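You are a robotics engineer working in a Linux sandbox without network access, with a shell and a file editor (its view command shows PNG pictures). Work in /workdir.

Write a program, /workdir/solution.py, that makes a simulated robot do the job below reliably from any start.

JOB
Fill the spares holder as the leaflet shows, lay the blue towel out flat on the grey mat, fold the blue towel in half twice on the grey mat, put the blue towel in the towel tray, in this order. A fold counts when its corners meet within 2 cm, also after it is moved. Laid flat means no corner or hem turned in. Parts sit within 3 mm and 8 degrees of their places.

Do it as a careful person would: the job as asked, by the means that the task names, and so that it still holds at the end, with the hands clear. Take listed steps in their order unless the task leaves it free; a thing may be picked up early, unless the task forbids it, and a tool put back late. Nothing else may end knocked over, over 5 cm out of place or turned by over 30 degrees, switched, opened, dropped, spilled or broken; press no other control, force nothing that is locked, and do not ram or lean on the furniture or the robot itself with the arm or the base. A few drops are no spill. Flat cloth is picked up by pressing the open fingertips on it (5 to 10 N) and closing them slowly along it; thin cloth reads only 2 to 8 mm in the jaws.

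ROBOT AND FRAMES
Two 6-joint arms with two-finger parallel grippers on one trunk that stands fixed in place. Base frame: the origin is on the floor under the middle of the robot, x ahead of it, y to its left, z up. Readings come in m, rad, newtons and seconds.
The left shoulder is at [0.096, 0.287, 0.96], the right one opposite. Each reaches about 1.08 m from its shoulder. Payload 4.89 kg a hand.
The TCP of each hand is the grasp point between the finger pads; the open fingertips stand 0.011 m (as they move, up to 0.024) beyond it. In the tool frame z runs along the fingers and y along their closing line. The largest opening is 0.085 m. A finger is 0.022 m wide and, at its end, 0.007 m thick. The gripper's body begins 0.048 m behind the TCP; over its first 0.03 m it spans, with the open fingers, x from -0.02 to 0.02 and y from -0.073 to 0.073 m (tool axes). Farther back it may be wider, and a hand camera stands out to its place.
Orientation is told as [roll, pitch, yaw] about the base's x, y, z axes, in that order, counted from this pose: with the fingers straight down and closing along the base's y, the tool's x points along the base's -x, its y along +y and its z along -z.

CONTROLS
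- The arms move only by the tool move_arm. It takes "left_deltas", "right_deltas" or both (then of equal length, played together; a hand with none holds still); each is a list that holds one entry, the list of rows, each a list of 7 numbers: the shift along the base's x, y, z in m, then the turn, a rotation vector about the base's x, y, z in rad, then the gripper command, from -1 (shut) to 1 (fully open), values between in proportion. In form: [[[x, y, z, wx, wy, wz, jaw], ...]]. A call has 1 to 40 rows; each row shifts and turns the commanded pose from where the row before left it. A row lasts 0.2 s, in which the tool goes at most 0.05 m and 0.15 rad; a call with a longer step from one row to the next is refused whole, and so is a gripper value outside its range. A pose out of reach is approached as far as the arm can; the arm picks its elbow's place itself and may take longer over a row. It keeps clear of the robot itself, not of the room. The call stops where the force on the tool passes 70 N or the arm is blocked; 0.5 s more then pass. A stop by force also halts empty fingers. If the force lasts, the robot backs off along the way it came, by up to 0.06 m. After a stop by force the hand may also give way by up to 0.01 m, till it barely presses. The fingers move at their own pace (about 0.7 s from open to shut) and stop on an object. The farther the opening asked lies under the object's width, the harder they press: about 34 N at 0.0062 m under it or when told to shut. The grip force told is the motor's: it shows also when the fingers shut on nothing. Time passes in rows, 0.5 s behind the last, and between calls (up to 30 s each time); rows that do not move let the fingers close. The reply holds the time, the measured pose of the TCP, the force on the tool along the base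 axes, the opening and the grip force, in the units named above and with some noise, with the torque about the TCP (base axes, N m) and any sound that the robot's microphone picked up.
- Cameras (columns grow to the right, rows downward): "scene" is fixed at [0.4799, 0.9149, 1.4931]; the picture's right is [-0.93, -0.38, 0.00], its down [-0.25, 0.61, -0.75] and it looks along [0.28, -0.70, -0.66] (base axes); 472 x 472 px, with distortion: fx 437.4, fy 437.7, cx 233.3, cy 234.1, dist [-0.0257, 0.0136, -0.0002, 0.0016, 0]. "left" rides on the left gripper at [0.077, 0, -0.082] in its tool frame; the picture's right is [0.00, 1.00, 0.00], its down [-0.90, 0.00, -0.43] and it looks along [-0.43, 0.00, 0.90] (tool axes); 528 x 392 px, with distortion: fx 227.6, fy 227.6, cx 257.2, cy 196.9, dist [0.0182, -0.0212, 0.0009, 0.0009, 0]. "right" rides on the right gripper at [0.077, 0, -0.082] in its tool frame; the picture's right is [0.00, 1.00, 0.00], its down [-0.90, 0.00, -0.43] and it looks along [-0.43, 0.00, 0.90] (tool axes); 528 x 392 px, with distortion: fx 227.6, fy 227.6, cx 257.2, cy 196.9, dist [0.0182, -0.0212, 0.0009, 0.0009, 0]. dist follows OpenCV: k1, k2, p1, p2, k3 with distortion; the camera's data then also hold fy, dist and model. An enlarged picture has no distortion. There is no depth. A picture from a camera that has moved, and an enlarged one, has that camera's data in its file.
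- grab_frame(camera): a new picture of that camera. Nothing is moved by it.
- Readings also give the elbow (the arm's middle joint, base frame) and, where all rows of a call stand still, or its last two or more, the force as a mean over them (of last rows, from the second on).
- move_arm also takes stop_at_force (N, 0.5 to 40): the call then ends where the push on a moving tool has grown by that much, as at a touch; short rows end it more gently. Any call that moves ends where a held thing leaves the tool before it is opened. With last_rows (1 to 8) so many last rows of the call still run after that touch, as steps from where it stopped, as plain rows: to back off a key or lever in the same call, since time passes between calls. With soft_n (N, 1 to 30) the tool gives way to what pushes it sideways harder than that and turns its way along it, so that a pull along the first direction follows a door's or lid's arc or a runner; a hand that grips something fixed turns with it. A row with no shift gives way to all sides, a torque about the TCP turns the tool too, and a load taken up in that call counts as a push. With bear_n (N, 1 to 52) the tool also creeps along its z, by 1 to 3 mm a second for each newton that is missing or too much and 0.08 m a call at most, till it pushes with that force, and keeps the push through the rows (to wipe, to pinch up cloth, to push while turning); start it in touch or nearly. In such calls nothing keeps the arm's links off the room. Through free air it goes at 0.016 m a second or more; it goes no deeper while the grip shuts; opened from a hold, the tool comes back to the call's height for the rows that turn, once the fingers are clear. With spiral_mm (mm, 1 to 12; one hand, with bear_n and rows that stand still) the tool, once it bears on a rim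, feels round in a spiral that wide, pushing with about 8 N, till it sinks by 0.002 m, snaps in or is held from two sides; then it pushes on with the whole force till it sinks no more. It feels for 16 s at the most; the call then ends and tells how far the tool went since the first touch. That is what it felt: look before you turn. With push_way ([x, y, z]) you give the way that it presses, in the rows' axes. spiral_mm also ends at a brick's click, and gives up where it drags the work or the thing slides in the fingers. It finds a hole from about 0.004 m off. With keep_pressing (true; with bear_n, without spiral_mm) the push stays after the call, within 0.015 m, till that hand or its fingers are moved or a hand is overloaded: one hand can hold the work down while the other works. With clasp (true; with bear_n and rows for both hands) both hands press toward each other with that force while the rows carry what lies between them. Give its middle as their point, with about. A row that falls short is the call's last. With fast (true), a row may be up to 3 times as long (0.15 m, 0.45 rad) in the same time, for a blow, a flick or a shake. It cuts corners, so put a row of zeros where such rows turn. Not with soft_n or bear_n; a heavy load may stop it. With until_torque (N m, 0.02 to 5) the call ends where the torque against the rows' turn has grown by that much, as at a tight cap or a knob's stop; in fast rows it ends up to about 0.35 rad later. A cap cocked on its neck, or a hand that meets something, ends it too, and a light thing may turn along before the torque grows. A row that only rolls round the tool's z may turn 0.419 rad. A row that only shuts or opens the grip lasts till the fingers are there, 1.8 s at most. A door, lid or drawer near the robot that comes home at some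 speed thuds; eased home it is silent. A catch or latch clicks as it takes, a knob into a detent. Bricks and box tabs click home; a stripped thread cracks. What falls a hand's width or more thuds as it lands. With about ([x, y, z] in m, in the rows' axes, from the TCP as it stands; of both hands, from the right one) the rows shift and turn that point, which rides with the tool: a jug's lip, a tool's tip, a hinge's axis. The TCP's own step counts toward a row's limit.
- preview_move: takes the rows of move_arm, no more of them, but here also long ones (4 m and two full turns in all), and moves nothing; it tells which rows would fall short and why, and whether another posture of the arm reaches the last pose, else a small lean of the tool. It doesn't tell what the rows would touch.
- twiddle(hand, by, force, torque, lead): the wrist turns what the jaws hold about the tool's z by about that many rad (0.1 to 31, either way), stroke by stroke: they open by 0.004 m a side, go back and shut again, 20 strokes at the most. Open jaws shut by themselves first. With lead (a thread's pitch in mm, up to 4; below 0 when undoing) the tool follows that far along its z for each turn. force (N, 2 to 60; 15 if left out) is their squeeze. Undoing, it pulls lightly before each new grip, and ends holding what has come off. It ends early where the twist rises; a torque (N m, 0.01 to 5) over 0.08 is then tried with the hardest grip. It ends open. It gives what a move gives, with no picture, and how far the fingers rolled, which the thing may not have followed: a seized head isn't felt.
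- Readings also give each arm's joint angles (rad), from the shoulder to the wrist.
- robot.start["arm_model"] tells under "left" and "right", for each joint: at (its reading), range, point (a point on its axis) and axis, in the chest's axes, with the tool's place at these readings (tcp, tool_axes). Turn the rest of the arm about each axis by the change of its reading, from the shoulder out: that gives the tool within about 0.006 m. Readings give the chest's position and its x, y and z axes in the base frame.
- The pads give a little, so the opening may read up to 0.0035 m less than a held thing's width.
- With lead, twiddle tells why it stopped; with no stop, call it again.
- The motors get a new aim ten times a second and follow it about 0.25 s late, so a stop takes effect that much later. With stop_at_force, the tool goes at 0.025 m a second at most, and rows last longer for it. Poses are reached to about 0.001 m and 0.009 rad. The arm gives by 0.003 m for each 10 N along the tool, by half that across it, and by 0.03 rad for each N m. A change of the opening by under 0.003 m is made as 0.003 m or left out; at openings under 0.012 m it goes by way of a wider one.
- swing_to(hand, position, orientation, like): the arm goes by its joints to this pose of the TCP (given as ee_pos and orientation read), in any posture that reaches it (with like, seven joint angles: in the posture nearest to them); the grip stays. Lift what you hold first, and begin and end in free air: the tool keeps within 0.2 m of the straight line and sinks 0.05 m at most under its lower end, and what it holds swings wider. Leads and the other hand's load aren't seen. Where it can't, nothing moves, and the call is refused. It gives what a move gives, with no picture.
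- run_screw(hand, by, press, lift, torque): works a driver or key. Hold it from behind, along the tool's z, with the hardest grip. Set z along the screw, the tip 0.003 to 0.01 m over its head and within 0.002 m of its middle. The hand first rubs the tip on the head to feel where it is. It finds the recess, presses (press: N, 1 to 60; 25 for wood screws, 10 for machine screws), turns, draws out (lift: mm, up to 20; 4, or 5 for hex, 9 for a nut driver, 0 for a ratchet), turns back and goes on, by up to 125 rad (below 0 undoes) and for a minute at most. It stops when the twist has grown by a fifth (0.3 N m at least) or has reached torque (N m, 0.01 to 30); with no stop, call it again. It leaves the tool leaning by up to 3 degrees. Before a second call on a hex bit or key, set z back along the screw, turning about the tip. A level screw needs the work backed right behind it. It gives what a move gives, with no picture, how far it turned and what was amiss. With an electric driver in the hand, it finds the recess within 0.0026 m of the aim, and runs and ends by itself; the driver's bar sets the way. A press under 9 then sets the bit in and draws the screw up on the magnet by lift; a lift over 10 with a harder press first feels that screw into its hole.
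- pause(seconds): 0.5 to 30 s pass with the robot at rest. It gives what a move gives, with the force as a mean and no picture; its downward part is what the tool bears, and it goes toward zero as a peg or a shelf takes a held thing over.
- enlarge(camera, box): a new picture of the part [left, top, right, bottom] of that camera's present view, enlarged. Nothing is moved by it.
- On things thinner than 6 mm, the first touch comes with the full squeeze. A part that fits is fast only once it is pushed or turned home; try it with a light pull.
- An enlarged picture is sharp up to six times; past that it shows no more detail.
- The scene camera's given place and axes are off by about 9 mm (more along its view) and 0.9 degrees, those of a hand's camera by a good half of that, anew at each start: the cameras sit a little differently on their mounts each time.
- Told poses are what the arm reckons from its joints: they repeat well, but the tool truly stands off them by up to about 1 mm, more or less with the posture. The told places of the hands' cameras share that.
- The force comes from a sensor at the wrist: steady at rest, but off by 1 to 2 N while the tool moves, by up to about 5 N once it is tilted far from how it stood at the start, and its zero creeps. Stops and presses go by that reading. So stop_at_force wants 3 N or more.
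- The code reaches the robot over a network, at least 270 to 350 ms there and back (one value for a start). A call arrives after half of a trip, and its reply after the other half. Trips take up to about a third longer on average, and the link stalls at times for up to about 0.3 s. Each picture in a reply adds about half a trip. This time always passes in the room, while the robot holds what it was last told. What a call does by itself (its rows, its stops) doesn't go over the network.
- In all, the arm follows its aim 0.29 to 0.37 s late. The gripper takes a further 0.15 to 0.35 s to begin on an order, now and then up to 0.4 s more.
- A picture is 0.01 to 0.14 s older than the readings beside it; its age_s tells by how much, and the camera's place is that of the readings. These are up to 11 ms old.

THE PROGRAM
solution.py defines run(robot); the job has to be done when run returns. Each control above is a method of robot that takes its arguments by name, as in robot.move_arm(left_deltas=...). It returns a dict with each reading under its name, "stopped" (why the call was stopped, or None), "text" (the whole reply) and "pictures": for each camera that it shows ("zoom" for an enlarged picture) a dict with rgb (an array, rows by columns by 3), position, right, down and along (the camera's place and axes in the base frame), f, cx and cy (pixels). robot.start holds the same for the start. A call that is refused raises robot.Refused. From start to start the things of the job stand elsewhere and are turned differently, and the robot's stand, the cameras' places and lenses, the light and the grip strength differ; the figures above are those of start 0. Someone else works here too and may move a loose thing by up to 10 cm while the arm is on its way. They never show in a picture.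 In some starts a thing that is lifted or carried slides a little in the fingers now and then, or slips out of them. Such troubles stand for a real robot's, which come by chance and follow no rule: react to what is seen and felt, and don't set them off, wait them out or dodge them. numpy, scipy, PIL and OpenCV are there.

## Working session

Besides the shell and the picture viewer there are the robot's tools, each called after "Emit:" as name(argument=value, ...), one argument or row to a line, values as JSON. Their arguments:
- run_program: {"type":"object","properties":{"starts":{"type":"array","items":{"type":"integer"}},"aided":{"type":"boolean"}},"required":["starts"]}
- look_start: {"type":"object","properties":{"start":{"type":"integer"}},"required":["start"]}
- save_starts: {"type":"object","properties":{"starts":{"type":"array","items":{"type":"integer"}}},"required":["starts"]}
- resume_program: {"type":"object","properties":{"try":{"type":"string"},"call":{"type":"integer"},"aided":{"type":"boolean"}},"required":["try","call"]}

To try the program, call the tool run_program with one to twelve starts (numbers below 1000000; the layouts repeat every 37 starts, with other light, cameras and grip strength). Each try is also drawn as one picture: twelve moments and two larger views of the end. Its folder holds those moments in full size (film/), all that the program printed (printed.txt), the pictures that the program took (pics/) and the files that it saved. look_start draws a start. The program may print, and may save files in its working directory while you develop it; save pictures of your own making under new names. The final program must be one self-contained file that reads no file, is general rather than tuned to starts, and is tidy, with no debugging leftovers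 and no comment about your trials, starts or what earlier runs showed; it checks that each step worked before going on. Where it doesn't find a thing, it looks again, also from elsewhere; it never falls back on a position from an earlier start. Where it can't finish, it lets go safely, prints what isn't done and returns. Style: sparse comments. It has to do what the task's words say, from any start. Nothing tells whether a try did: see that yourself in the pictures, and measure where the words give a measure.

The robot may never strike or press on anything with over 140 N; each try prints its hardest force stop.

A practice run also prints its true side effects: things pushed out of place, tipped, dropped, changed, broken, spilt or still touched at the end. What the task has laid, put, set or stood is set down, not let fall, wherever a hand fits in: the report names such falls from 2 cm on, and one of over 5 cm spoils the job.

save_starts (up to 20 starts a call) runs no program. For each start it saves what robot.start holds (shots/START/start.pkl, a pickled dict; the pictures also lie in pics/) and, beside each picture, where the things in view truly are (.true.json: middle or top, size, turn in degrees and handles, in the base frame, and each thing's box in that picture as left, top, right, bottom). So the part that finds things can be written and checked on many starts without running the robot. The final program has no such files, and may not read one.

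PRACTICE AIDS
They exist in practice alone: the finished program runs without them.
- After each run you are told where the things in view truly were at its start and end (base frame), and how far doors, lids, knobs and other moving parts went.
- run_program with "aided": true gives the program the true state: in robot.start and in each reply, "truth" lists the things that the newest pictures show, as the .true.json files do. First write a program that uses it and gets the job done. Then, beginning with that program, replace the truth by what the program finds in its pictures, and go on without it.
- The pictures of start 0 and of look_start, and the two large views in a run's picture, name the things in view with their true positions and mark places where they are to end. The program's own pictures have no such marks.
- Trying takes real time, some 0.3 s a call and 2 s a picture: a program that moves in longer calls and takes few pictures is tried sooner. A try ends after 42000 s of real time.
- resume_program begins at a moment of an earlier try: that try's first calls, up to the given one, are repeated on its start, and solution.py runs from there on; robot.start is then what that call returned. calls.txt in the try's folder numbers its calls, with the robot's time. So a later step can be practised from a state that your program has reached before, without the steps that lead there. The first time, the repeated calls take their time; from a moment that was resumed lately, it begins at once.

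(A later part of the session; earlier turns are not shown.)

```bash
cd /workdir && ls src exp runs && wc -l src/*
```

```text
exp:
common.py
e1.py
e10.py
e11.py
e12.py
e13.py
e14.py
e15.py
e16.py
e17.py
e18.py
e19.py
e2.py
e20.py
e21.py
e3.py
e4.py
e5.py
e6.py
e7.py
e8.py
e9.py
lib2.py

runs:
003_start0
004_start0
005_start0
005_start1
005_start2
005_start3
006_start1
007_start1
008_start1
009_start1
010_start1
011_start0
011_start2
011_start3
011_start4
011_start5
011_start6
011_start7
011_start8
012_start2
013_start1
014_start2
015_start2
016_start2
017_start1
017_start10
017_start11
017_start12
017_start13
017_start14
017_start15
017_start9
018_start1
018_start12
018_start13
018_start19
018_start28
018_start31
018_start4
018_start6
018_start7
018_start8
019_start10
019_start11
019_start2
019_start3
019_start5
019_start9
020_start16
020_start17
020_start18
020_start20
020_start21
020_start22
020_start23
020_start24
020_start25
020_start26
021_start1
021_start10
021_start11
021_start12
021_start2
021_start3
021_start4
021_start5
021_start6
021_start7
021_start8
021_start9
022_start1
022_start12
022_start16
022_start17
022_start18
022_start20
022_start21
022_start22
022_start23
022_start24
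022_start25
022_start26
023_start1
023_start16
023_start17
023_start18
023_start2
023_start20
023_start21
023_start3
023_start4
023_start5
023_start6
023_start7
024_start1
024_start16
024_start17
024_start18
024_start2
024_start20
024_start21
024_start3
024_start4
024_start5
024_start6
024_start7
025_start1
025_start16
025_start17
025_start18
025_start2
025_start20
025_start21
025_start3
025_start4
025_start5
025_start6
025_start7

src:
10_core.py
20_sight.py
30_parts.py
40_cloth.py
50_fold.py
base0.py
dev.py
  295 src/10_core.py
  162 src/20_sight.py
  438 src/30_parts.py
  443 src/40_cloth.py
   97 src/50_fold.py
   45 src/base0.py
   98 src/dev.py
 1578 total
```

```bash
cd /workdir && cat src/10_core.py
```

```text
import itertools
from collections import namedtuple

import cv2
import numpy as np
from scipy import ndimage
from scipy.optimize import least_squares
from scipy.spatial.transform import Rotation

HANDS = ("left", "right")
SIDE = {"left": 1.0, "right": -1.0}
OTHER = {"left": "right", "right": "left"}
TOOL_DOWN = np.diag([-1.0, 1.0, -1.0])
UP = np.array([0.0, 0.0, 1.0])
FULL_OPEN = 0.085
CAMERA_PLACE = np.array([0.077, 0, -0.082])
CAMERA_AXES = np.array([[0, 1, 0], [-0.903, 0, -0.43], [-0.43, 0, 0.903]])


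class Trouble(Exception):
    """A step did not work out."""


def unit(v):
    v = np.asarray(v, float)
    return v / max(np.linalg.norm(v), 1e-9)


def heading(angle):
    return np.array([np.cos(angle), np.sin(angle)])


def bearing(v):
    return float(np.arctan2(v[1], v[0]))


def across(v):
    return np.array([-v[1], v[0]])


def wrap(angle, period=2 * np.pi):
    return (angle + period / 2) % period - period / 2


def distance(a, b):
    return float(np.linalg.norm(np.subtract(a, b)))


def pose(xy, z, yaw=0.0, lean=(0.0, 0.0)):
    """x, y, z, yaw, and the horizontal way in which the fingers lean (rad)."""
    return np.array([xy[0], xy[1], z, yaw, lean[0], lean[1]], float)


def turn_of(p):
    return Rotation.from_rotvec([p[5], -p[4], 0]) * Rotation.from_rotvec([0, 0, p[3]])


def axes_of(p):
    return turn_of(p).as_matrix() @ TOOL_DOWN


def tip_length(width):
    """How far the fingertips stand beyond the TCP at this opening."""
    return float(np.interp(width, [0, 0.02, 0.043, 0.065, 0.085], [0.024, 0.0236, 0.0215, 0.0175, 0.011]))


def raised(p, dz):
    return p + np.array([0, 0, dz, 0, 0, 0])


def shifted(p, xy, dz=0.0):
    return p + np.array([xy[0], xy[1], dz, 0, 0, 0])


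def fingertips(p, width=0.0):
    return p[:3] + axes_of(p)[:, 2] * tip_length(width)


def tip_pose(xy, z, yaw, lean, width):
    """The pose with the fingertips at xy and their lowest edge at z."""
    p = pose(xy, z, yaw, lean)
    axes = axes_of(p)
    p[:3] -= axes[:, 2] * tip_length(width)
    p[2] += abs(axes[2, 0]) * 0.011 + abs(axes[2, 1]) * (width / 2 + 0.007)
    return p


class Arms:
    """Both arms: straight moves through poses, reach, and pictures."""

    def __init__(self, robot):
        self.robot = robot
        self.reading = robot.start
        self.aim = {h: np.zeros(6) for h in HANDS}
        self.opening = {h: min(robot.start[h + "_gripper_width"], FULL_OPEN) for h in HANDS}
        chest = np.array(robot.start["chest position"])
        self.root = {h: chest + robot.start["arm_model"][h]["point"][0] for h in HANDS}
        self.mount = {h: np.zeros(6) for h in HANDS}
        self.sync()

    def measured(self, hand):
        turn = Rotation.from_euler("xyz", self.reading[hand + "_orientation"])
        fingers = turn.apply([0, 0, -1])
        lean = unit(fingers[:2]) * np.arccos(np.clip(-fingers[2], -1, 1))
        yaw = (Rotation.from_rotvec([lean[1], -lean[0], 0]).inv() * turn).as_rotvec()[2]
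        yaw = self.aim[hand][3] + wrap(yaw - self.aim[hand][3])
        return np.array([*self.reading[hand + "_ee_pos"], yaw, *lean])

    def sync(self, hands=HANDS):
        for h in hands:
            self.aim[h] = self.measured(h)

    def width(self, hand):
        return self.reading[hand + "_gripper_width"]

    def force(self, hand):
        return np.array(self.reading[hand + "_ft_force"], float)

    def wrist(self, hand, p):
        """The wrist's first joint as seen from the arm's root, and the way in which the arm points."""
        fingers = axes_of(p)[:, 2]
        wrist = p[:3] - 0.242 * fingers - self.root[hand]
        offset = np.arcsin(min(1.0, 0.134 / np.hypot(*wrist[:2])))
        out = np.append(heading(bearing(wrist) + SIDE[hand] * offset), 0)
        return wrist - 0.1 * unit(np.cross(fingers, np.cross(UP, out))), out

    def spare_reach(self, hand, p):
        """Metres by which the arm could still stretch in pose p."""
        wrist, out = self.wrist(hand, p)
        return 0.817 - float(np.hypot(wrist @ out, wrist[2]))

    def balls(self, hand, p, width):
        """Rows of x, y, z and radius that cover the hand and the forearm."""
        wrist, out = self.wrist(hand, p)
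        aside = SIDE[hand] * np.cross(UP, out)
        stretch = np.hypot(wrist @ out, wrist[2])
        rise = np.arctan2(wrist[2], wrist @ out) + np.arccos(min((stretch ** 2 + 0.027) / (0.85 * stretch), 1))
        elbow = 0.425 * (np.cos(rise) * out + np.sin(rise) * UP)
        arm = [*np.linspace(elbow, wrist + 0.127 * aside, 7), *(wrist + k * aside for k in (-0.02, 0.05, 0.15))]
        tool = [(0, 0, -back, 0.047) for back in (0.12, 0.16, 0.2, 0.24, 0.27)] + [(*CAMERA_PLACE, 0.035)]
        tool += [(0, side * (width / 2 + y), z, r) for side in (1, -1) for y, z, r in ((0.003, 0.01, 0.014), (0.012, -0.025, 0.02))]
        tool += [(0, side * (0.035 + width / 6), -0.065, 0.027) for side in (1, -1)]
        tool = np.array(tool)
        return np.r_[np.c_[arm + self.root[hand], [0.053] * len(arm)], np.c_[p[:3] + tool[:, :3] @ axes_of(p).T, tool[:, 3]]]

    def clearance(self, poses, widths):
        a, b = (self.balls(h, poses[h], widths[h]) for h in HANDS)
        return float((np.linalg.norm(a[:, None, :3] - b[:, :3], axis=-1) - a[:, 3:] - b[:, 3]).min())

    def outward(self, hand, xy):
        return unit(np.asarray(xy)[:2] - self.root[hand][:2])

    def roll_limit(self, hand, xy, yaw):
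        """The yaw next to the wanted one that the wrist can take at xy."""
        ahead = bearing(self.wrist(hand, pose(xy, 1.0))[1])
        return float(np.clip(yaw, ahead - 2.95, ahead + 2.95))

    def tips(self, hand, xy, z, yaw=None, lean=(0.0, 0.0), width=0.0, way=None):
        """The pose with the fingertips at xy and their lowest edge at z, leaning on as the reach needs."""
        yaw = self.aim[hand][3] if yaw is None else yaw
        way = self.outward(hand, xy) if way is None else way
        for extra in np.arange(0, 1.2, 0.02):
            p = tip_pose(xy, z, yaw, lean + way * extra, width)
            if self.spare_reach(hand, raised(p, 0.015)) > 0.016:
                return p
        raise Trouble(f"the {hand} hand can't reach {np.round(xy, 2)}")

    def above(self, hand, p, dz):
        tips = fingertips(p)
        return self.tips(hand, tips[:2], tips[2] + dz, p[3], p[4:])

    def rows(self, legs):
        """The rows for these legs; refuses those that would bring the arms against each other."""
        rows = {h: [] for h in HANDS if any(h in leg or h + "_width" in leg for leg in legs)}
        aim, opening = dict(self.aim), dict(self.opening)
        least = min(self.clearance(aim, opening) - 0.002, 0.0)
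        for leg in legs:
            goal = {h: leg.get(h, aim[h]) for h in HANDS}
            width = {h: leg.get(h + "_width", opening[h]) for h in HANDS}
            count = leg.get("rows", 1)
            for h in rows:
                change = goal[h] - aim[h]
                turn = abs(change[3]) + np.hypot(*change[4:])
                count = max(count, np.linalg.norm(change[:3]) / leg.get("step", 0.048), turn / 0.145)
            for left in range(int(np.ceil(count - 1e-6)), 0, -1):
                for h in rows:
                    step = (goal[h] - aim[h]) / left
                    turn = (turn_of(aim[h] + step) * turn_of(aim[h]).inv()).as_rotvec()
                    aim[h] = aim[h] + step
                    opening[h] = opening[h] + (width[h] - opening[h]) / left if leg.get("gently") else width[h]
                    rows[h].append([float(v) for v in (*step[:3], *turn, np.clip(2 * opening[h] / FULL_OPEN - 1, -1, 1))])
                if self.clearance(aim, opening) < least:
                    raise Trouble("the hands would get in each other's way")
        self.aim, self.opening = aim, opening
        return rows

    def move(self, *legs, **options):
        """Each leg is a dict of goal poses and widths. Returns why it stopped, or None."""
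        rows = self.rows(legs)
        count = len(next(iter(rows.values())))
        for first in range(0, count, 40):
            deltas = {h + "_deltas": [r[first:first + 40]] for h, r in rows.items()}
            try:
                self.reading = self.robot.move_arm(**deltas, **options)
                stopped = self.reading["stopped"]
            except self.robot.Refused as refusal:
                stopped = f"refused: {refusal}"
            if not stopped and "approached as far as" in self.reading["text"]:
                stopped = "out of reach"
            if stopped:
                self.sync(rows)
                return stopped
        for h in rows:
            free = np.linalg.norm(self.force(h)) < 3.5
            if "bear_n" in options or (free and distance(self.measured(h)[:3], self.aim[h][:3]) > 0.002):
                self.sync([h])
        return None

    def look_at(self, hand, point, half):
        """An enlarged picture that reaches half pixels to each side of the point."""
        p = self.measured(hand)
        local = CAMERA_AXES @ (axes_of(p).T @ (point - p[:3]) - CAMERA_PLACE)
        u, v = local[:2] / local[2] * 228 + [262, 196]
        left, top = np.clip(u - half, 0, 527 - 2 * half), np.clip(v - 0.75 * half, 0, 391 - 1.5 * half)
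        return self.look(hand, [left, top, left + 2 * half, top + 1.5 * half])

    def look(self, camera, box=None):
        if box is None:
            picture = self.robot.grab_frame(camera=camera)["pictures"][camera]
        else:
            picture = self.robot.enlarge(camera=camera, box=[int(v) for v in box])["pictures"]["zoom"]
        return View(picture, self.mount.get(camera))


class View:
    """A picture with its camera; mount is the camera's error in its own axes (shift, turn)."""

    def __init__(self, picture, mount=None):
        self.rgb = np.asarray(picture["rgb"], np.uint8)
        self.told_place = np.array(picture["position"], float)
        told = np.array([picture[k] for k in ("right", "down", "along")], float).T
        self.told_axes = Rotation.from_matrix(told).as_matrix()
        f = picture["f"]
        self.matrix = np.array([[f, 0, picture["cx"]], [0, picture.get("fy", f), picture["cy"]], [0, 0, 1]])
        self.dist = np.array(picture.get("dist", np.zeros(5)), float)
        self.set_mount(np.zeros(6) if mount is None else mount)

    def set_mount(self, mount):
        self.place = self.told_place + self.told_axes @ mount[:3]
        self.axes = self.told_axes @ Rotation.from_rotvec(mount[3:]).as_matrix()

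    def project(self, points):
        local = (np.asarray(points, float) - self.place) @ self.axes
        depth = np.maximum(local[..., 2], 1e-3)
        x, y = local[..., 0] / depth, local[..., 1] / depth
        k1, k2, p1, p2, _ = self.dist
        r2 = np.minimum(x * x + y * y, 2.6)
        gain = 1 + k1 * r2 + k2 * r2 * r2
        u = x * gain + 2 * p1 * x * y + p2 * (r2 + 2 * x * x)
        v = y * gain + 2 * p2 * x * y + p1 * (r2 + 2 * y * y)
        return np.stack([u, v], -1) * self.matrix[[0, 1], [0, 1]] + self.matrix[:2, 2]

    def rays(self, pixels):
        pixels = np.asarray(pixels, float)
        flat = cv2.undistortPoints(pixels.reshape(-1, 1, 2), self.matrix, self.dist).reshape(-1, 2)
        return (np.c_[flat, np.ones(len(flat))] @ self.axes.T).reshape(*pixels.shape[:-1], 3)

    def on_level(self, pixels, z):
        rays = self.rays(pixels)
        return (self.place + rays * ((z - self.place[2]) / rays[..., 2:]))[..., :2]

    def plan(self, grid, z, image=None):
        """The picture as seen from straight above at height z."""
        pixels = self.project(grid.points(z)).astype(np.float32)
        return cv2.remap(self.rgb if image is None else image, pixels, None, cv2.INTER_LINEAR)


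class Grid:
    """A map of the table: rows run toward the robot, columns to its right."""

    def __init__(self, middle, half, cell):
        self.cell = cell
        self.origin = np.asarray(middle, float)[:2] + half
        self.shape = tuple(int(n) for n in np.round(2 * np.broadcast_to(half, 2) / cell) + 1)

    def points(self, z):
        rows, columns = np.indices(self.shape)
        xy = self.place(np.stack([columns, rows], -1))
        return np.dstack([xy, np.full(self.shape, z)])

    def place(self, pixels):
        return self.origin - np.asarray(pixels, float)[..., ::-1] * self.cell

    def pixel(self, xy):
        return ((self.origin - np.asarray(xy, float)[..., :2]) / self.cell)[..., ::-1]
```

```bash
cd /workdir && cat src/40_cloth.py
```

```text
TOWEL = (0.275, 0.313)
FIRM, HELD = 0.0012, 0.0002
PINCH = 0.036


def blueness(rgb):
    f = cv2.GaussianBlur(rgb.astype(np.float32), (0, 0), 0.7)
    return (f[..., 2] - 0.5 * (f[..., 0] + f[..., 1])) / (f.mean(-1) + 12)


class Shape:
    """The towel's outline on the table."""

    def __init__(self, image, grid):
        self.image, self.grid = image, grid
        blue = blueness(image)
        strong = cv2.morphologyEx((blue > 0.3).astype(np.uint8), cv2.MORPH_OPEN, np.ones((5, 5)))
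        labels, count = ndimage.label(strong)
        if not count:
            raise Trouble("no towel in view")
        core = labels == 1 + np.argmax(np.bincount(labels.ravel())[1:])
        rim = ndimage.binary_dilation(core, iterations=6)
        around = ndimage.binary_dilation(rim, iterations=6) & ~rim
        level = 0.55 * np.median(blue[around]) + 0.45 * np.median(blue[core])
        mask = ((blue > level) & rim | core).astype(np.uint8)
        contour = max(cv2.findContours(mask, cv2.RETR_EXTERNAL, cv2.CHAIN_APPROX_NONE)[0], key=cv2.contourArea)
        self.mask = cv2.drawContours(np.zeros_like(mask), [contour], -1, 1, -1)
        self.outline = grid.place(contour[:, 0])
        self.share = self.mask.sum() * grid.cell ** 2 / np.prod(TOWEL)
        self.middle = grid.place(np.array(ndimage.center_of_mass(self.mask))[::-1])

    def tip(self, way, near=None, within=0.04):
        points = self.outline
        if near is not None:
            points = points[np.linalg.norm(points - near, axis=1) < within]
        return points[points @ way > (points @ way).max() - 0.0008].mean(0) if len(points) else None

    def nearest(self, point):
        return self.outline[np.argmin(np.linalg.norm(self.outline - point, axis=1))]

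    def inward(self, point, radius=0.045):
        cells = self.grid.place(np.argwhere(self.mask)[:, ::-1])
        return unit(cells[np.linalg.norm(cells - point, axis=1) < radius].mean(0) - point)

    def hems(self):
        """Straight stretches of the outline, each as (start, end), the cloth lying on its left."""
        points = self.outline
        if cv2.contourArea(points.astype(np.float32), True) < 0:
            points = points[::-1]
        nodes = cv2.approxPolyDP(points.astype(np.float32), 0.007, True)[:, 0].astype(float)
        return list(zip(nodes, np.roll(nodes, -1, 0)))

    def corners(self):
        """Square corners with straight sides: (place, way inward)."""
        found = []
        hems = self.hems()
        for (a, b), (_, c) in zip(hems, hems[1:] + hems[:1]):
            bend = wrap(bearing(c - b) - bearing(b - a))
            if abs(bend - np.pi / 2) < 0.4 and min(distance(a, b), distance(b, c)) > 0.035:
                way = unit(unit(a - b) + unit(c - b))
                found.append((self.tip(-way, b, 0.02), way))
        return found

    def quad(self):
        """The outline's tips toward the corners of the rectangle round it, anticlockwise."""
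        box = cv2.boxPoints(cv2.minAreaRect(self.outline.astype(np.float32) * 1000)) / 1000
        box = box[np.argsort([bearing(b - box.mean(0)) for b in box])]
        ways = [unit(unit(box[k] - box[k - 1]) + unit(box[k] - box[(k + 1) % 4])) for k in range(4)]
        return np.array([self.tip(way) for way in ways])

    def named(self):
        """The four tips by (near or far, hand)."""
        quad = self.quad()
        first = np.argmax(quad @ [1, 1])
        keys = (("far", "left"), ("near", "left"), ("near", "right"), ("far", "right"))
        return dict(zip(keys, np.roll(quad, -first, 0)))

    def hem_crossings(self):
        """Where the hems would meet at each tip of the quad."""
        quad, crossings = self.quad(), []
        for k, tip in enumerate(quad):
            normals, offsets = [], []
            for way in (unit(quad[k - 1] - tip), unit(quad[(k + 1) % 4] - tip)):
                along, aside = np.array([way, across(way)]) @ (self.outline - tip).T
                points = np.vstack([tip, tip + 0.1 * way, self.outline[(abs(along - 0.075) < 0.05) & (abs(aside) < 0.04)]])
                line = cv2.fitLine(np.float32(points * 1000), cv2.DIST_L1, 0, 0.01, 0.01).ravel()
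                normals.append(across(line))
                offsets.append(across(line) @ line[2:] / 1000)
            crossings.append(np.linalg.lstsq(normals, offsets, rcond=None)[0])
        return np.array(crossings)

    def shortfalls(self):
        """By how much the worst side and the worst tip fall short of a flat towel's."""
        ideal = self.hem_crossings()
        sides = np.linalg.norm(ideal - np.roll(ideal, 1, 0), axis=1)
        wanted = np.tile(TOWEL if sides[::2].sum() < sides[1::2].sum() else TOWEL[::-1], 2)
        return (wanted - sides).max(), max((tip - p) @ unit(ideal.mean(0) - p) for tip, p in zip(self.quad(), ideal))

    def is_flat(self):
        side, tip = self.shortfalls()
        return self.share > 0.97 and side < 0.012 and tip < 0.008


class TowelWork:
    """Ways of looking at the towel and of handling it."""

    def __init__(self, arms, bench):
        self.arms, self.bench = arms, bench
        self.mat, self.mat_z, self.table_z = bench.mat, bench.mat_z, bench.table_z
        self.grid = Grid(self.mat + [0.02, -0.17], np.array([0.29, 0.5]), 0.001)
        self.holding = set()

    def note(self, *a):
        pass

    def touching(self, hand, xy, z, yaw, width, lean=(0.0, 0.0)):
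        """Fingertips at xy and z, leaning only so that both fingers stay level."""
        way = heading(yaw) * np.sign(heading(yaw) @ self.arms.outward(hand, xy))
        p = self.arms.tips(hand, xy, z, yaw, lean, width, way)
        if np.hypot(*p[4:]) > 0.75:
            raise Trouble(f"the {hand} hand can't reach the towel")
        return p

    def level_yaw(self, hand, xy, yaw, width):
        """The yaw next to the wanted one at which the hand can touch down at xy."""
        radial = bearing(self.arms.outward(hand, xy))
        for turn in (0, 0.25, 0.5, 0.8, 1.6):
            tried = yaw + np.clip(wrap(radial - yaw, np.pi), -turn, turn)
            try:
                if np.hypot(*self.touching(hand, xy, self.mat_z, tried, width)[4:]) < 0.62:
                    break
            except Trouble:
                pass
        return tried

    def look_from(self, hand, offset, lean=0.25):
        arms, other = self.arms, OTHER[hand]
        leg = {hand: arms.tips(hand, self.mat + offset, self.table_z + 0.32, 0, (lean, 0)), hand + "_width": FULL_OPEN}
        if other not in self.holding:
            leg[other] = self.bench.aside(other)
        arms.move(leg)
        return arms.look(hand)

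    def survey(self, hand="right", y=-0.1):
        """Look at the towel from above with an empty hand."""
        for offset in ((-0.13, y), (-0.16, -0.35 * (hand == "right")), (-0.16, 0.1)):
            try:
                shape = Shape(self.look_from(hand, offset).plan(self.grid, self.mat_z + 0.002), self.grid)
            except Trouble:
                continue
            if shape.share > 0.1:
                self.note("survey", shape)
                return shape
        raise Trouble("the towel was not found")

    def close_up(self, hand, xy, half=0.06):
        """The towel's outline round a place under the hand, or None."""
        grid = Grid(xy, half, 0.0005)
        view = self.arms.look_at(hand, np.append(xy, self.mat_z), 130)
        try:
            return Shape(view.plan(grid, self.bench.floor(xy) + 0.002), grid)
        except Trouble:
            return None

    def look_at_tips(self, edges):
        """Hover over tips of the cloth, each given with its way inward and a yaw, and find them exactly."""
        arms = self.arms
        arms.move({**{h: arms.tips(h, tip + 0.01 * into, self.mat_z + 0.11, yaw) for h, (tip, into, yaw) in edges.items()},
                   **{h + "_width": 0.07 for h in edges}})
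        found = {}
        for h, (tip, into, yaw) in edges.items():
            shape = self.close_up(h, tip)
            exact = shape and shape.tip(-into, tip, 0.028)
            if exact is None or abs((exact - tip) @ into) > 0.02:
                raise Trouble("the towel is no longer where it lay")
            self.note("tip", h, exact, (exact - tip) * 1000)
            found[h] = (exact, into, yaw)
        return found

    def close_on(self, spots, width, creep):
        """Press the open fingertips down and close them; the hand moves by creep as they do."""
        arms = self.arms
        arms.move({**{h: arms.above(h, p, 0.05) for h, p in spots.items()}, **{h + "_width": width for h in spots}, "rows": 2},
                  {h: raised(p, 0.003) for h, p in spots.items()})
        arms.move({**{h: arms.aim[h] for h in spots}, "rows": 5}, bear_n=6)
        most = {h: shifted(arms.aim[h], creep[h] * (width - 0.013) / 2) for h in spots}
        shut = {h: shifted(most[h], creep[h] * 0.005) for h in spots}
        arms.move({**most, **{h + "_width": 0.013 for h in spots}, "gently": True, "rows": 4},
                  {**shut, **{h + "_width": 0.0 for h in spots}}, bear_n=6)
        arms.move({**{h: raised(arms.aim[h], 0.018) for h in spots}, "step": 0.009})
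        self.holding |= {h for h in spots if arms.width(h) >= FIRM}
        self.note("grip", width, [(h, arms.width(h), round(float(np.hypot(*spots[h][4:])), 2)) for h in spots])

    def gather(self, edges, depth, width, tilt=0.0):
        """One finger holds the cloth down at this depth from its edge; the other sweeps toward it.

        edges gives each hand the edge's point, the way inward and the yaw.
        """
        spots, creep = {}, {}
        for h, (edge, into, yaw) in edges.items():
            yaw = self.level_yaw(h, edge, yaw, width)
            creep[h] = across(heading(yaw)) * np.sign(across(heading(yaw)) @ into)
            middle = edge + into * depth - creep[h] * width / 2
            spots[h] = self.touching(h, middle, float(self.bench.floor(edge)), yaw, width, creep[h] * tilt)
        self.close_on(spots, width, creep)

    def scoop(self, edges, depth, layers=1):
        """Sweep the edge itself up from the mat."""
        self.gather(edges, depth, depth + 0.015, 0.07 if layers == 1 else 0.11)

    def nip(self, edges):
        """Pinch up a ridge just inside each tip, which spares the tip."""
        for width in (PINCH - 0.004, PINCH + 0.006, PINCH + 0.015):
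            wanted = {h: edge for h, edge in edges.items() if h not in self.holding}
            if wanted:
                self.gather(self.look_at_tips(wanted), width + 0.012, width)
        if set(edges) - self.holding:
            raise Trouble("a tip of the towel would not be picked up")

    def take_tip(self, hand, tip, into):
        radial = bearing(self.arms.outward(hand, tip))
        self.nip({hand: (tip, into, radial + np.clip(wrap(bearing(into) + SIDE[hand] * np.pi / 2 - radial), -2.7, 2.7))})

    def carry(self, *legs):
        stopped = self.arms.move(*legs)
        lost = {h for h in self.holding if self.arms.width(h) < HELD}
        self.holding -= lost
        if lost or stopped:
            raise Trouble(f"the towel slipped from the {lost.pop()} hand" if lost else stopped)

    def let_go(self, *hands):
        arms = self.arms
        arms.move({h + "_width": 0.035 for h in hands})
        arms.move({**{h: arms.above(h, arms.aim[h], 0.09) for h in hands}, **{h + "_width": 0.035 for h in hands}})
        self.holding -= set(hands)

    def spread(self, ways):
        """Press down and open, which draws the pinched ridge flat; each hand moves its way as it opens."""
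        arms = self.arms
        spots = {h: fingertips(arms.aim[h])[:2] - 0.008 * way for h, way in ways.items()}
        arms.move({**{h: self.touching(h, xy, self.bench.floor(xy) + 0.004, arms.aim[h][3], 0.0) for h, xy in spots.items()}, "step": 0.007})
        arms.move({**{h: arms.aim[h] for h in ways}, "rows": 4}, bear_n=4)

        def opened(w, more=0.0):
            return {**{h: shifted(arms.aim[h], way * (w / 2 + more)) for h, way in ways.items()}, **{h + "_width": w for h in ways}}

        arms.move(opened(0.013), {**opened(PINCH + 0.003), "gently": True, "rows": 4}, {**opened(PINCH + 0.003, 0.008), "rows": 3}, bear_n=4)
        arms.move({**{h: raised(arms.aim[h], 0.015) for h in ways}, "step": 0.008}, {h: arms.above(h, arms.aim[h], 0.08) for h in ways})
        self.holding -= set(ways)

    def wipe_out(self, ways, depth, z):
        """Open, tip the held edge outward with the inner finger and pat it down on height z."""
        arms = self.arms
        ends = {h: fingertips(arms.aim[h])[:2] + way * (depth + 0.004) for h, way in ways.items()}

        def at(dz):
            return {h: arms.tips(h, ends[h], z + dz, lean=arms.aim[h][4:], width=0.016) for h in ways}

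        arms.move({h + "_width": 0.016 for h in ways})
        arms.move({**at(0.005), "step": 0.012}, {**at(0), "rows": 2}, {**at(0.07), "step": 0.035})
        self.holding -= set(ways)

    def drag(self, strokes, force=3):
        """Press the closed fingertips on the cloth and slide it from one place to another."""
        arms = self.arms
        spots = {}
        for h, (start, end) in strokes.items():
            lean = max((arms.tips(h, xy, self.mat_z)[4:] for xy in (start, end)), key=np.linalg.norm)
            yaw = arms.aim[h][3] + wrap(bearing(end - start) + np.pi / 2 - arms.aim[h][3], np.pi)
            spots[h] = arms.tips(h, start, self.bench.floor(start) + 0.004, arms.roll_limit(h, start, yaw), lean)
        arms.move({**{h: arms.above(h, p, 0.04) for h, p in spots.items()}, **{h + "_width": 0.0 for h in spots}, "rows": 4}, spots)
        arms.move({**spots, "rows": 6}, {**{h: shifted(spots[h], b - a) for h, (a, b) in strokes.items()}, "step": 0.007}, bear_n=force)
        arms.move({h: arms.above(h, arms.aim[h], 0.06) for h in spots})

    def iron(self, hand, start, way, length):
        """One finger holds the cloth down at the start while the other strokes it this way."""
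        arms = self.arms
        yaw = self.level_yaw(hand, start + way * length / 2, arms.aim[hand][3] + wrap(bearing(way) + np.pi / 2 - arms.aim[hand][3], np.pi), length)
        end, way = start + way * length, across(heading(yaw)) * np.sign(across(heading(yaw)) @ way)
        lean = self.touching(hand, end, self.mat_z, yaw, 0.0)[4:]
        spot = self.touching(hand, end - way * length, self.mat_z + 0.004, yaw, 0.013, lean)
        arms.move({hand: arms.above(hand, spot, 0.04), hand + "_width": 0.013, "rows": 3}, {hand: spot})
        arms.move({hand: spot, "rows": 5}, bear_n=5)
        goal = shifted(arms.aim[hand], way * (length - 0.006) / 2, tip_length(length + 0.007) - tip_length(0.013))
        arms.move({hand: goal, hand + "_width": length + 0.007, "gently": True, "rows": 9}, bear_n=5)
        arms.move({hand: raised(arms.aim[hand], 0.015), "step": 0.008}, {hand: arms.above(hand, arms.aim[hand], 0.07)})

    def set_down(self):
        """Whatever the hands may still hold is drawn out on the mat and let go."""
        arms = self.arms
        shut = [h for h in HANDS if arms.opening[h] < 0.012]
        for h in set(HANDS) - set(shut):
            arms.move({h: raised(arms.aim[h], max(0.0, self.mat_z + 0.15 - arms.aim[h][2]))}, {h: self.bench.aside(h)})
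        if any(h in self.holding or arms.aim[h][2] > self.mat_z + 0.06 for h in shut):
            y = {h: self.mat[1] + (SIDE[h] * 0.12 if len(shut) == 2 else -0.02) for h in shut}
            arms.move({h: arms.tips(h, (self.mat[0] + 0.03, y[h]), max(fingertips(arms.aim[h])[2], self.mat_z + 0.08), 0) for h in shut})
            arms.move({h: arms.tips(h, (self.mat[0] - 0.14, y[h]), self.mat_z + 0.018, 0) for h in shut})
        if shut:
            self.let_go(*shut)

    def diagonals(self, corners, end):
        other = "near" if end == "far" else "far"
        return {h: unit(unit(corners[other, h] - corners[end, h]) + unit(corners[end, OTHER[h]] - corners[end, h])) for h in HANDS}

    def corner_edges(self, corners, end):
        """Both near or both far corners; each hand's yaw points along the pads toward their hem."""
        turn = 1 if end == "far" else -1
        return {h: (corners[end, h], way, wrap(bearing(way) + turn * SIDE[h] * np.pi / 2)) for h, way in self.diagonals(corners, end).items()}

    def lay(self, goals, way, run, drop, leans=None, low=0.022):
        """Glide the hanging towel this way onto the mat, its lower hem trailing, till the fingertips are at their goals."""
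        def at(back, height, step=0.03):
            return {**{h: self.arms.tips(h, xy - way * back, self.mat_z + height, lean=leans[h] if leans else (0, 0)) for h, xy in goals.items()}, "step": step}

        self.carry(at(run, drop + 0.02), {**at(run, drop + 0.02), "rows": 3}, at(run - 0.07, drop - 0.035, 0.02),
                   at(0.04, low + 0.018), at(0, low, 0.015))


class Spreading(TowelWork):
    """Lays the towel out flat on the mat."""

    def trail(self):
        """Let the towel hang from the right hand and draw it out along the table."""
        arms, top = self.arms, 0.455
        here = arms.aim["right"][:2]

        def at(x, y, height):
            return {"right": arms.tips("right", self.mat + [x, y], self.table_z + height, 0.0), "step": 0.04}

        self.carry({"right": arms.tips("right", ((here[0] + self.mat[0] - 0.09) / 2, here[1]), self.table_z + 0.28)},
                   at(-0.08, -0.1, top), at(-0.05, 0.08, top), {**at(-0.05, 0.08, top), "rows": 3}, at(-0.05, 0.0, top - 0.06),
                   at(-0.07, -0.18, 0.24), at(-0.1, -0.38, 0.05), at(-0.1, -0.42, 0.012))

    def pair(self, x, z, span, yaws, y=0.0):
        return {h: self.arms.tips(h, (x, self.mat[1] + y + SIDE[h] * span / 2), z, yaws[h]) for h in HANDS}

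    def hang(self, x, z, span, most, yaws, y=0.0, wanted=1.2):
        """Lift the towel and draw the hands apart until it pulls with the wanted force; returns their span."""
        arms = self.arms

        def pull_at(span):
            self.carry(self.pair(x, z, span, yaws, y), {**self.pair(x, z, span, yaws, y), "rows": 2})
            return (arms.force("right")[1] - arms.force("left")[1]) / 2

        now = min(span, distance(*(fingertips(arms.aim[h])[:2] for h in HANDS)))
        self.carry({h: arms.above(h, arms.aim[h], 0.1) for h in HANDS}, self.pair(x, z, now, yaws, y))
        slack = pull_at(span)
        while span < most:
            span += 0.008
            pull = pull_at(span) - slack
            if pull > 0.8:
                span += (wanted - pull) / 400
                break
        self.note("span", span)
        return span

    def lay_along(self, start, end, drop, span, y=0.0):
        goals = {h: self.mat + [end, y + SIDE[h] * span / 2] for h in HANDS}
        self.lay(goals, np.array([np.sign(end - start), 0]), abs(end - start), drop)

    def open_out(self, shape):
        """From a heap to nearly flat: find a corner, then the diagonal, then take the top layer's corner."""
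        arms = self.arms
        tips = [tip for tip, _ in shape.corners()] or shape.outline
        tip = max(tips, key=lambda p: distance(p, shape.middle) - 2 * max(distance(p, arms.root["right"][:2]) - 0.97, 0))
        for least in (0.335, 0.32, 0.31, 0.3):
            arms.move({"left": self.bench.aside("left")})
            self.take_tip("right", tip, shape.inward(tip))
            self.trail()
            shape = self.survey("left", 0.0)
            held = fingertips(arms.aim["right"])[:2]
            tip = shape.outline[np.argmax(np.linalg.norm(shape.outline - held, axis=1))]
            length = distance(tip, held)
            self.note("length", length)
            if length > least:
                break
            self.spread({"right": np.array([0, -1.0])})
        else:
            raise Trouble("no corner of the towel was found")
        self.take_tip("left", tip, shape.inward(tip))
        yaws = {h: 0.0 for h in HANDS}
        span = self.hang(self.mat[0] + 0.02, self.mat_z + 0.24, min(length - 0.06, 0.315), 0.385, yaws, -0.02, 0.6)
        self.lay_along(0.1, -0.164, 0.21, span, -0.02)
        self.spread({"left": np.array([0, 1.0])})
        shape = self.survey("left", 0.05)
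        apex = shape.tip(np.array([1.0, 0]))
        band = shape.outline[shape.outline[:, 0] > apex[0] - 0.03]
        overlap = np.array([apex[0] + 0.03 - np.ptp(band[:, 1]) / 2, (band[:, 1].min() + band[:, 1].max()) / 2])
        for width in (PINCH + 0.002, PINCH + 0.012):
            if "left" not in self.holding:
                self.gather({"left": (overlap, np.array([-1.0, 0]), -np.pi / 2)}, width + 0.012, width)
        if "left" not in self.holding:
            raise Trouble("the top layer would not be pinched")
        span = self.hang(self.mat[0] + 0.04, self.mat_z + 0.34, 0.18, 0.3, {h: -SIDE[h] * np.pi / 2 for h in HANDS}, -0.02)
        self.carry(self.pair(self.mat[0] + 0.1, self.mat_z + 0.33, span, {h: -SIDE[h] * 2.2 for h in HANDS}, -0.02))
        self.lay_along(0.16, -0.145, 0.28, span, -0.02)
        self.note("peek", HANDS)
        self.wipe_out({h: unit([-1, SIDE[h]]) for h in HANDS}, 0.025, self.mat_z + 0.002)

    def take_hem(self, corners, end):
        """Pinch a ridge across the near or far hem next to each of its corners."""
        edges = {h: (tip, way, 0.0) for h, (tip, way, _) in self.corner_edges(corners, end).items()}
        for width in (PINCH, PINCH + 0.01):
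            edges.update(self.look_at_tips({h: edges[h] for h in HANDS if h not in self.holding}))
            hem = unit(edges["left"][0] - edges["right"][0])
            inward = across(hem) * (1 if end == "far" else -1)
            self.gather({h: (tip + 0.013 * inward, -SIDE[h] * hem, bearing(hem) - np.pi / 2) for h, (tip, _, _) in edges.items() if h not in self.holding},
                        width + 0.009, width)
            if len(self.holding) == 2:
                return
        raise Trouble("a corner of the towel would not be picked up")

    def lay_again(self, shape):
        """Hang the towel by its far hem and draw it over the table's edge, which combs the other hem out."""
        corners = shape.named()
        self.take_hem(corners, "far")
        inset, seen, yaws = PINCH + 0.009, distance(corners["far", "left"], corners["far", "right"]), {h: 0.0 for h in HANDS}
        span = self.hang(self.mat[0] - 0.1, self.mat_z + 0.35, min(seen - 0.012, 0.29) - 2 * inset, 0.335 - 2 * inset, yaws, -0.01, 1.5)
        end = TOWEL[int(span + 2 * inset < 0.298)] / 2 - 0.013
        path = ((-0.28, 0.35), (-0.28, 0.2), (-0.2, 0.13), (-0.05, 0.06), (end - 0.07, 0.03), (end, 0.02))
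        self.carry(*({**self.pair(self.mat[0] + x, self.mat_z + z, span, yaws, -0.01), "step": 0.04 if x < -0.2 else 0.02} for x, z in path))
        self.spread({h: np.array([0, SIDE[h]]) for h in HANDS})

    def on_mat(self, shape):
        return np.abs(shape.outline - self.mat).max() < MAT / 2 + 0.002

    def lay_flat(self, rounds=10):
        for _ in range(rounds):
            try:
                shape = self.survey()
                if shape.is_flat() and self.on_mat(shape):
                    return shape
                if shape.share > 0.62:
                    self.lay_again(shape)
                else:
                    self.open_out(shape)
            except Trouble as trouble:
                print("towel:", trouble)
                self.note("trouble", str(trouble))
                self.set_down()
        raise Trouble("the towel is not laid flat")
```

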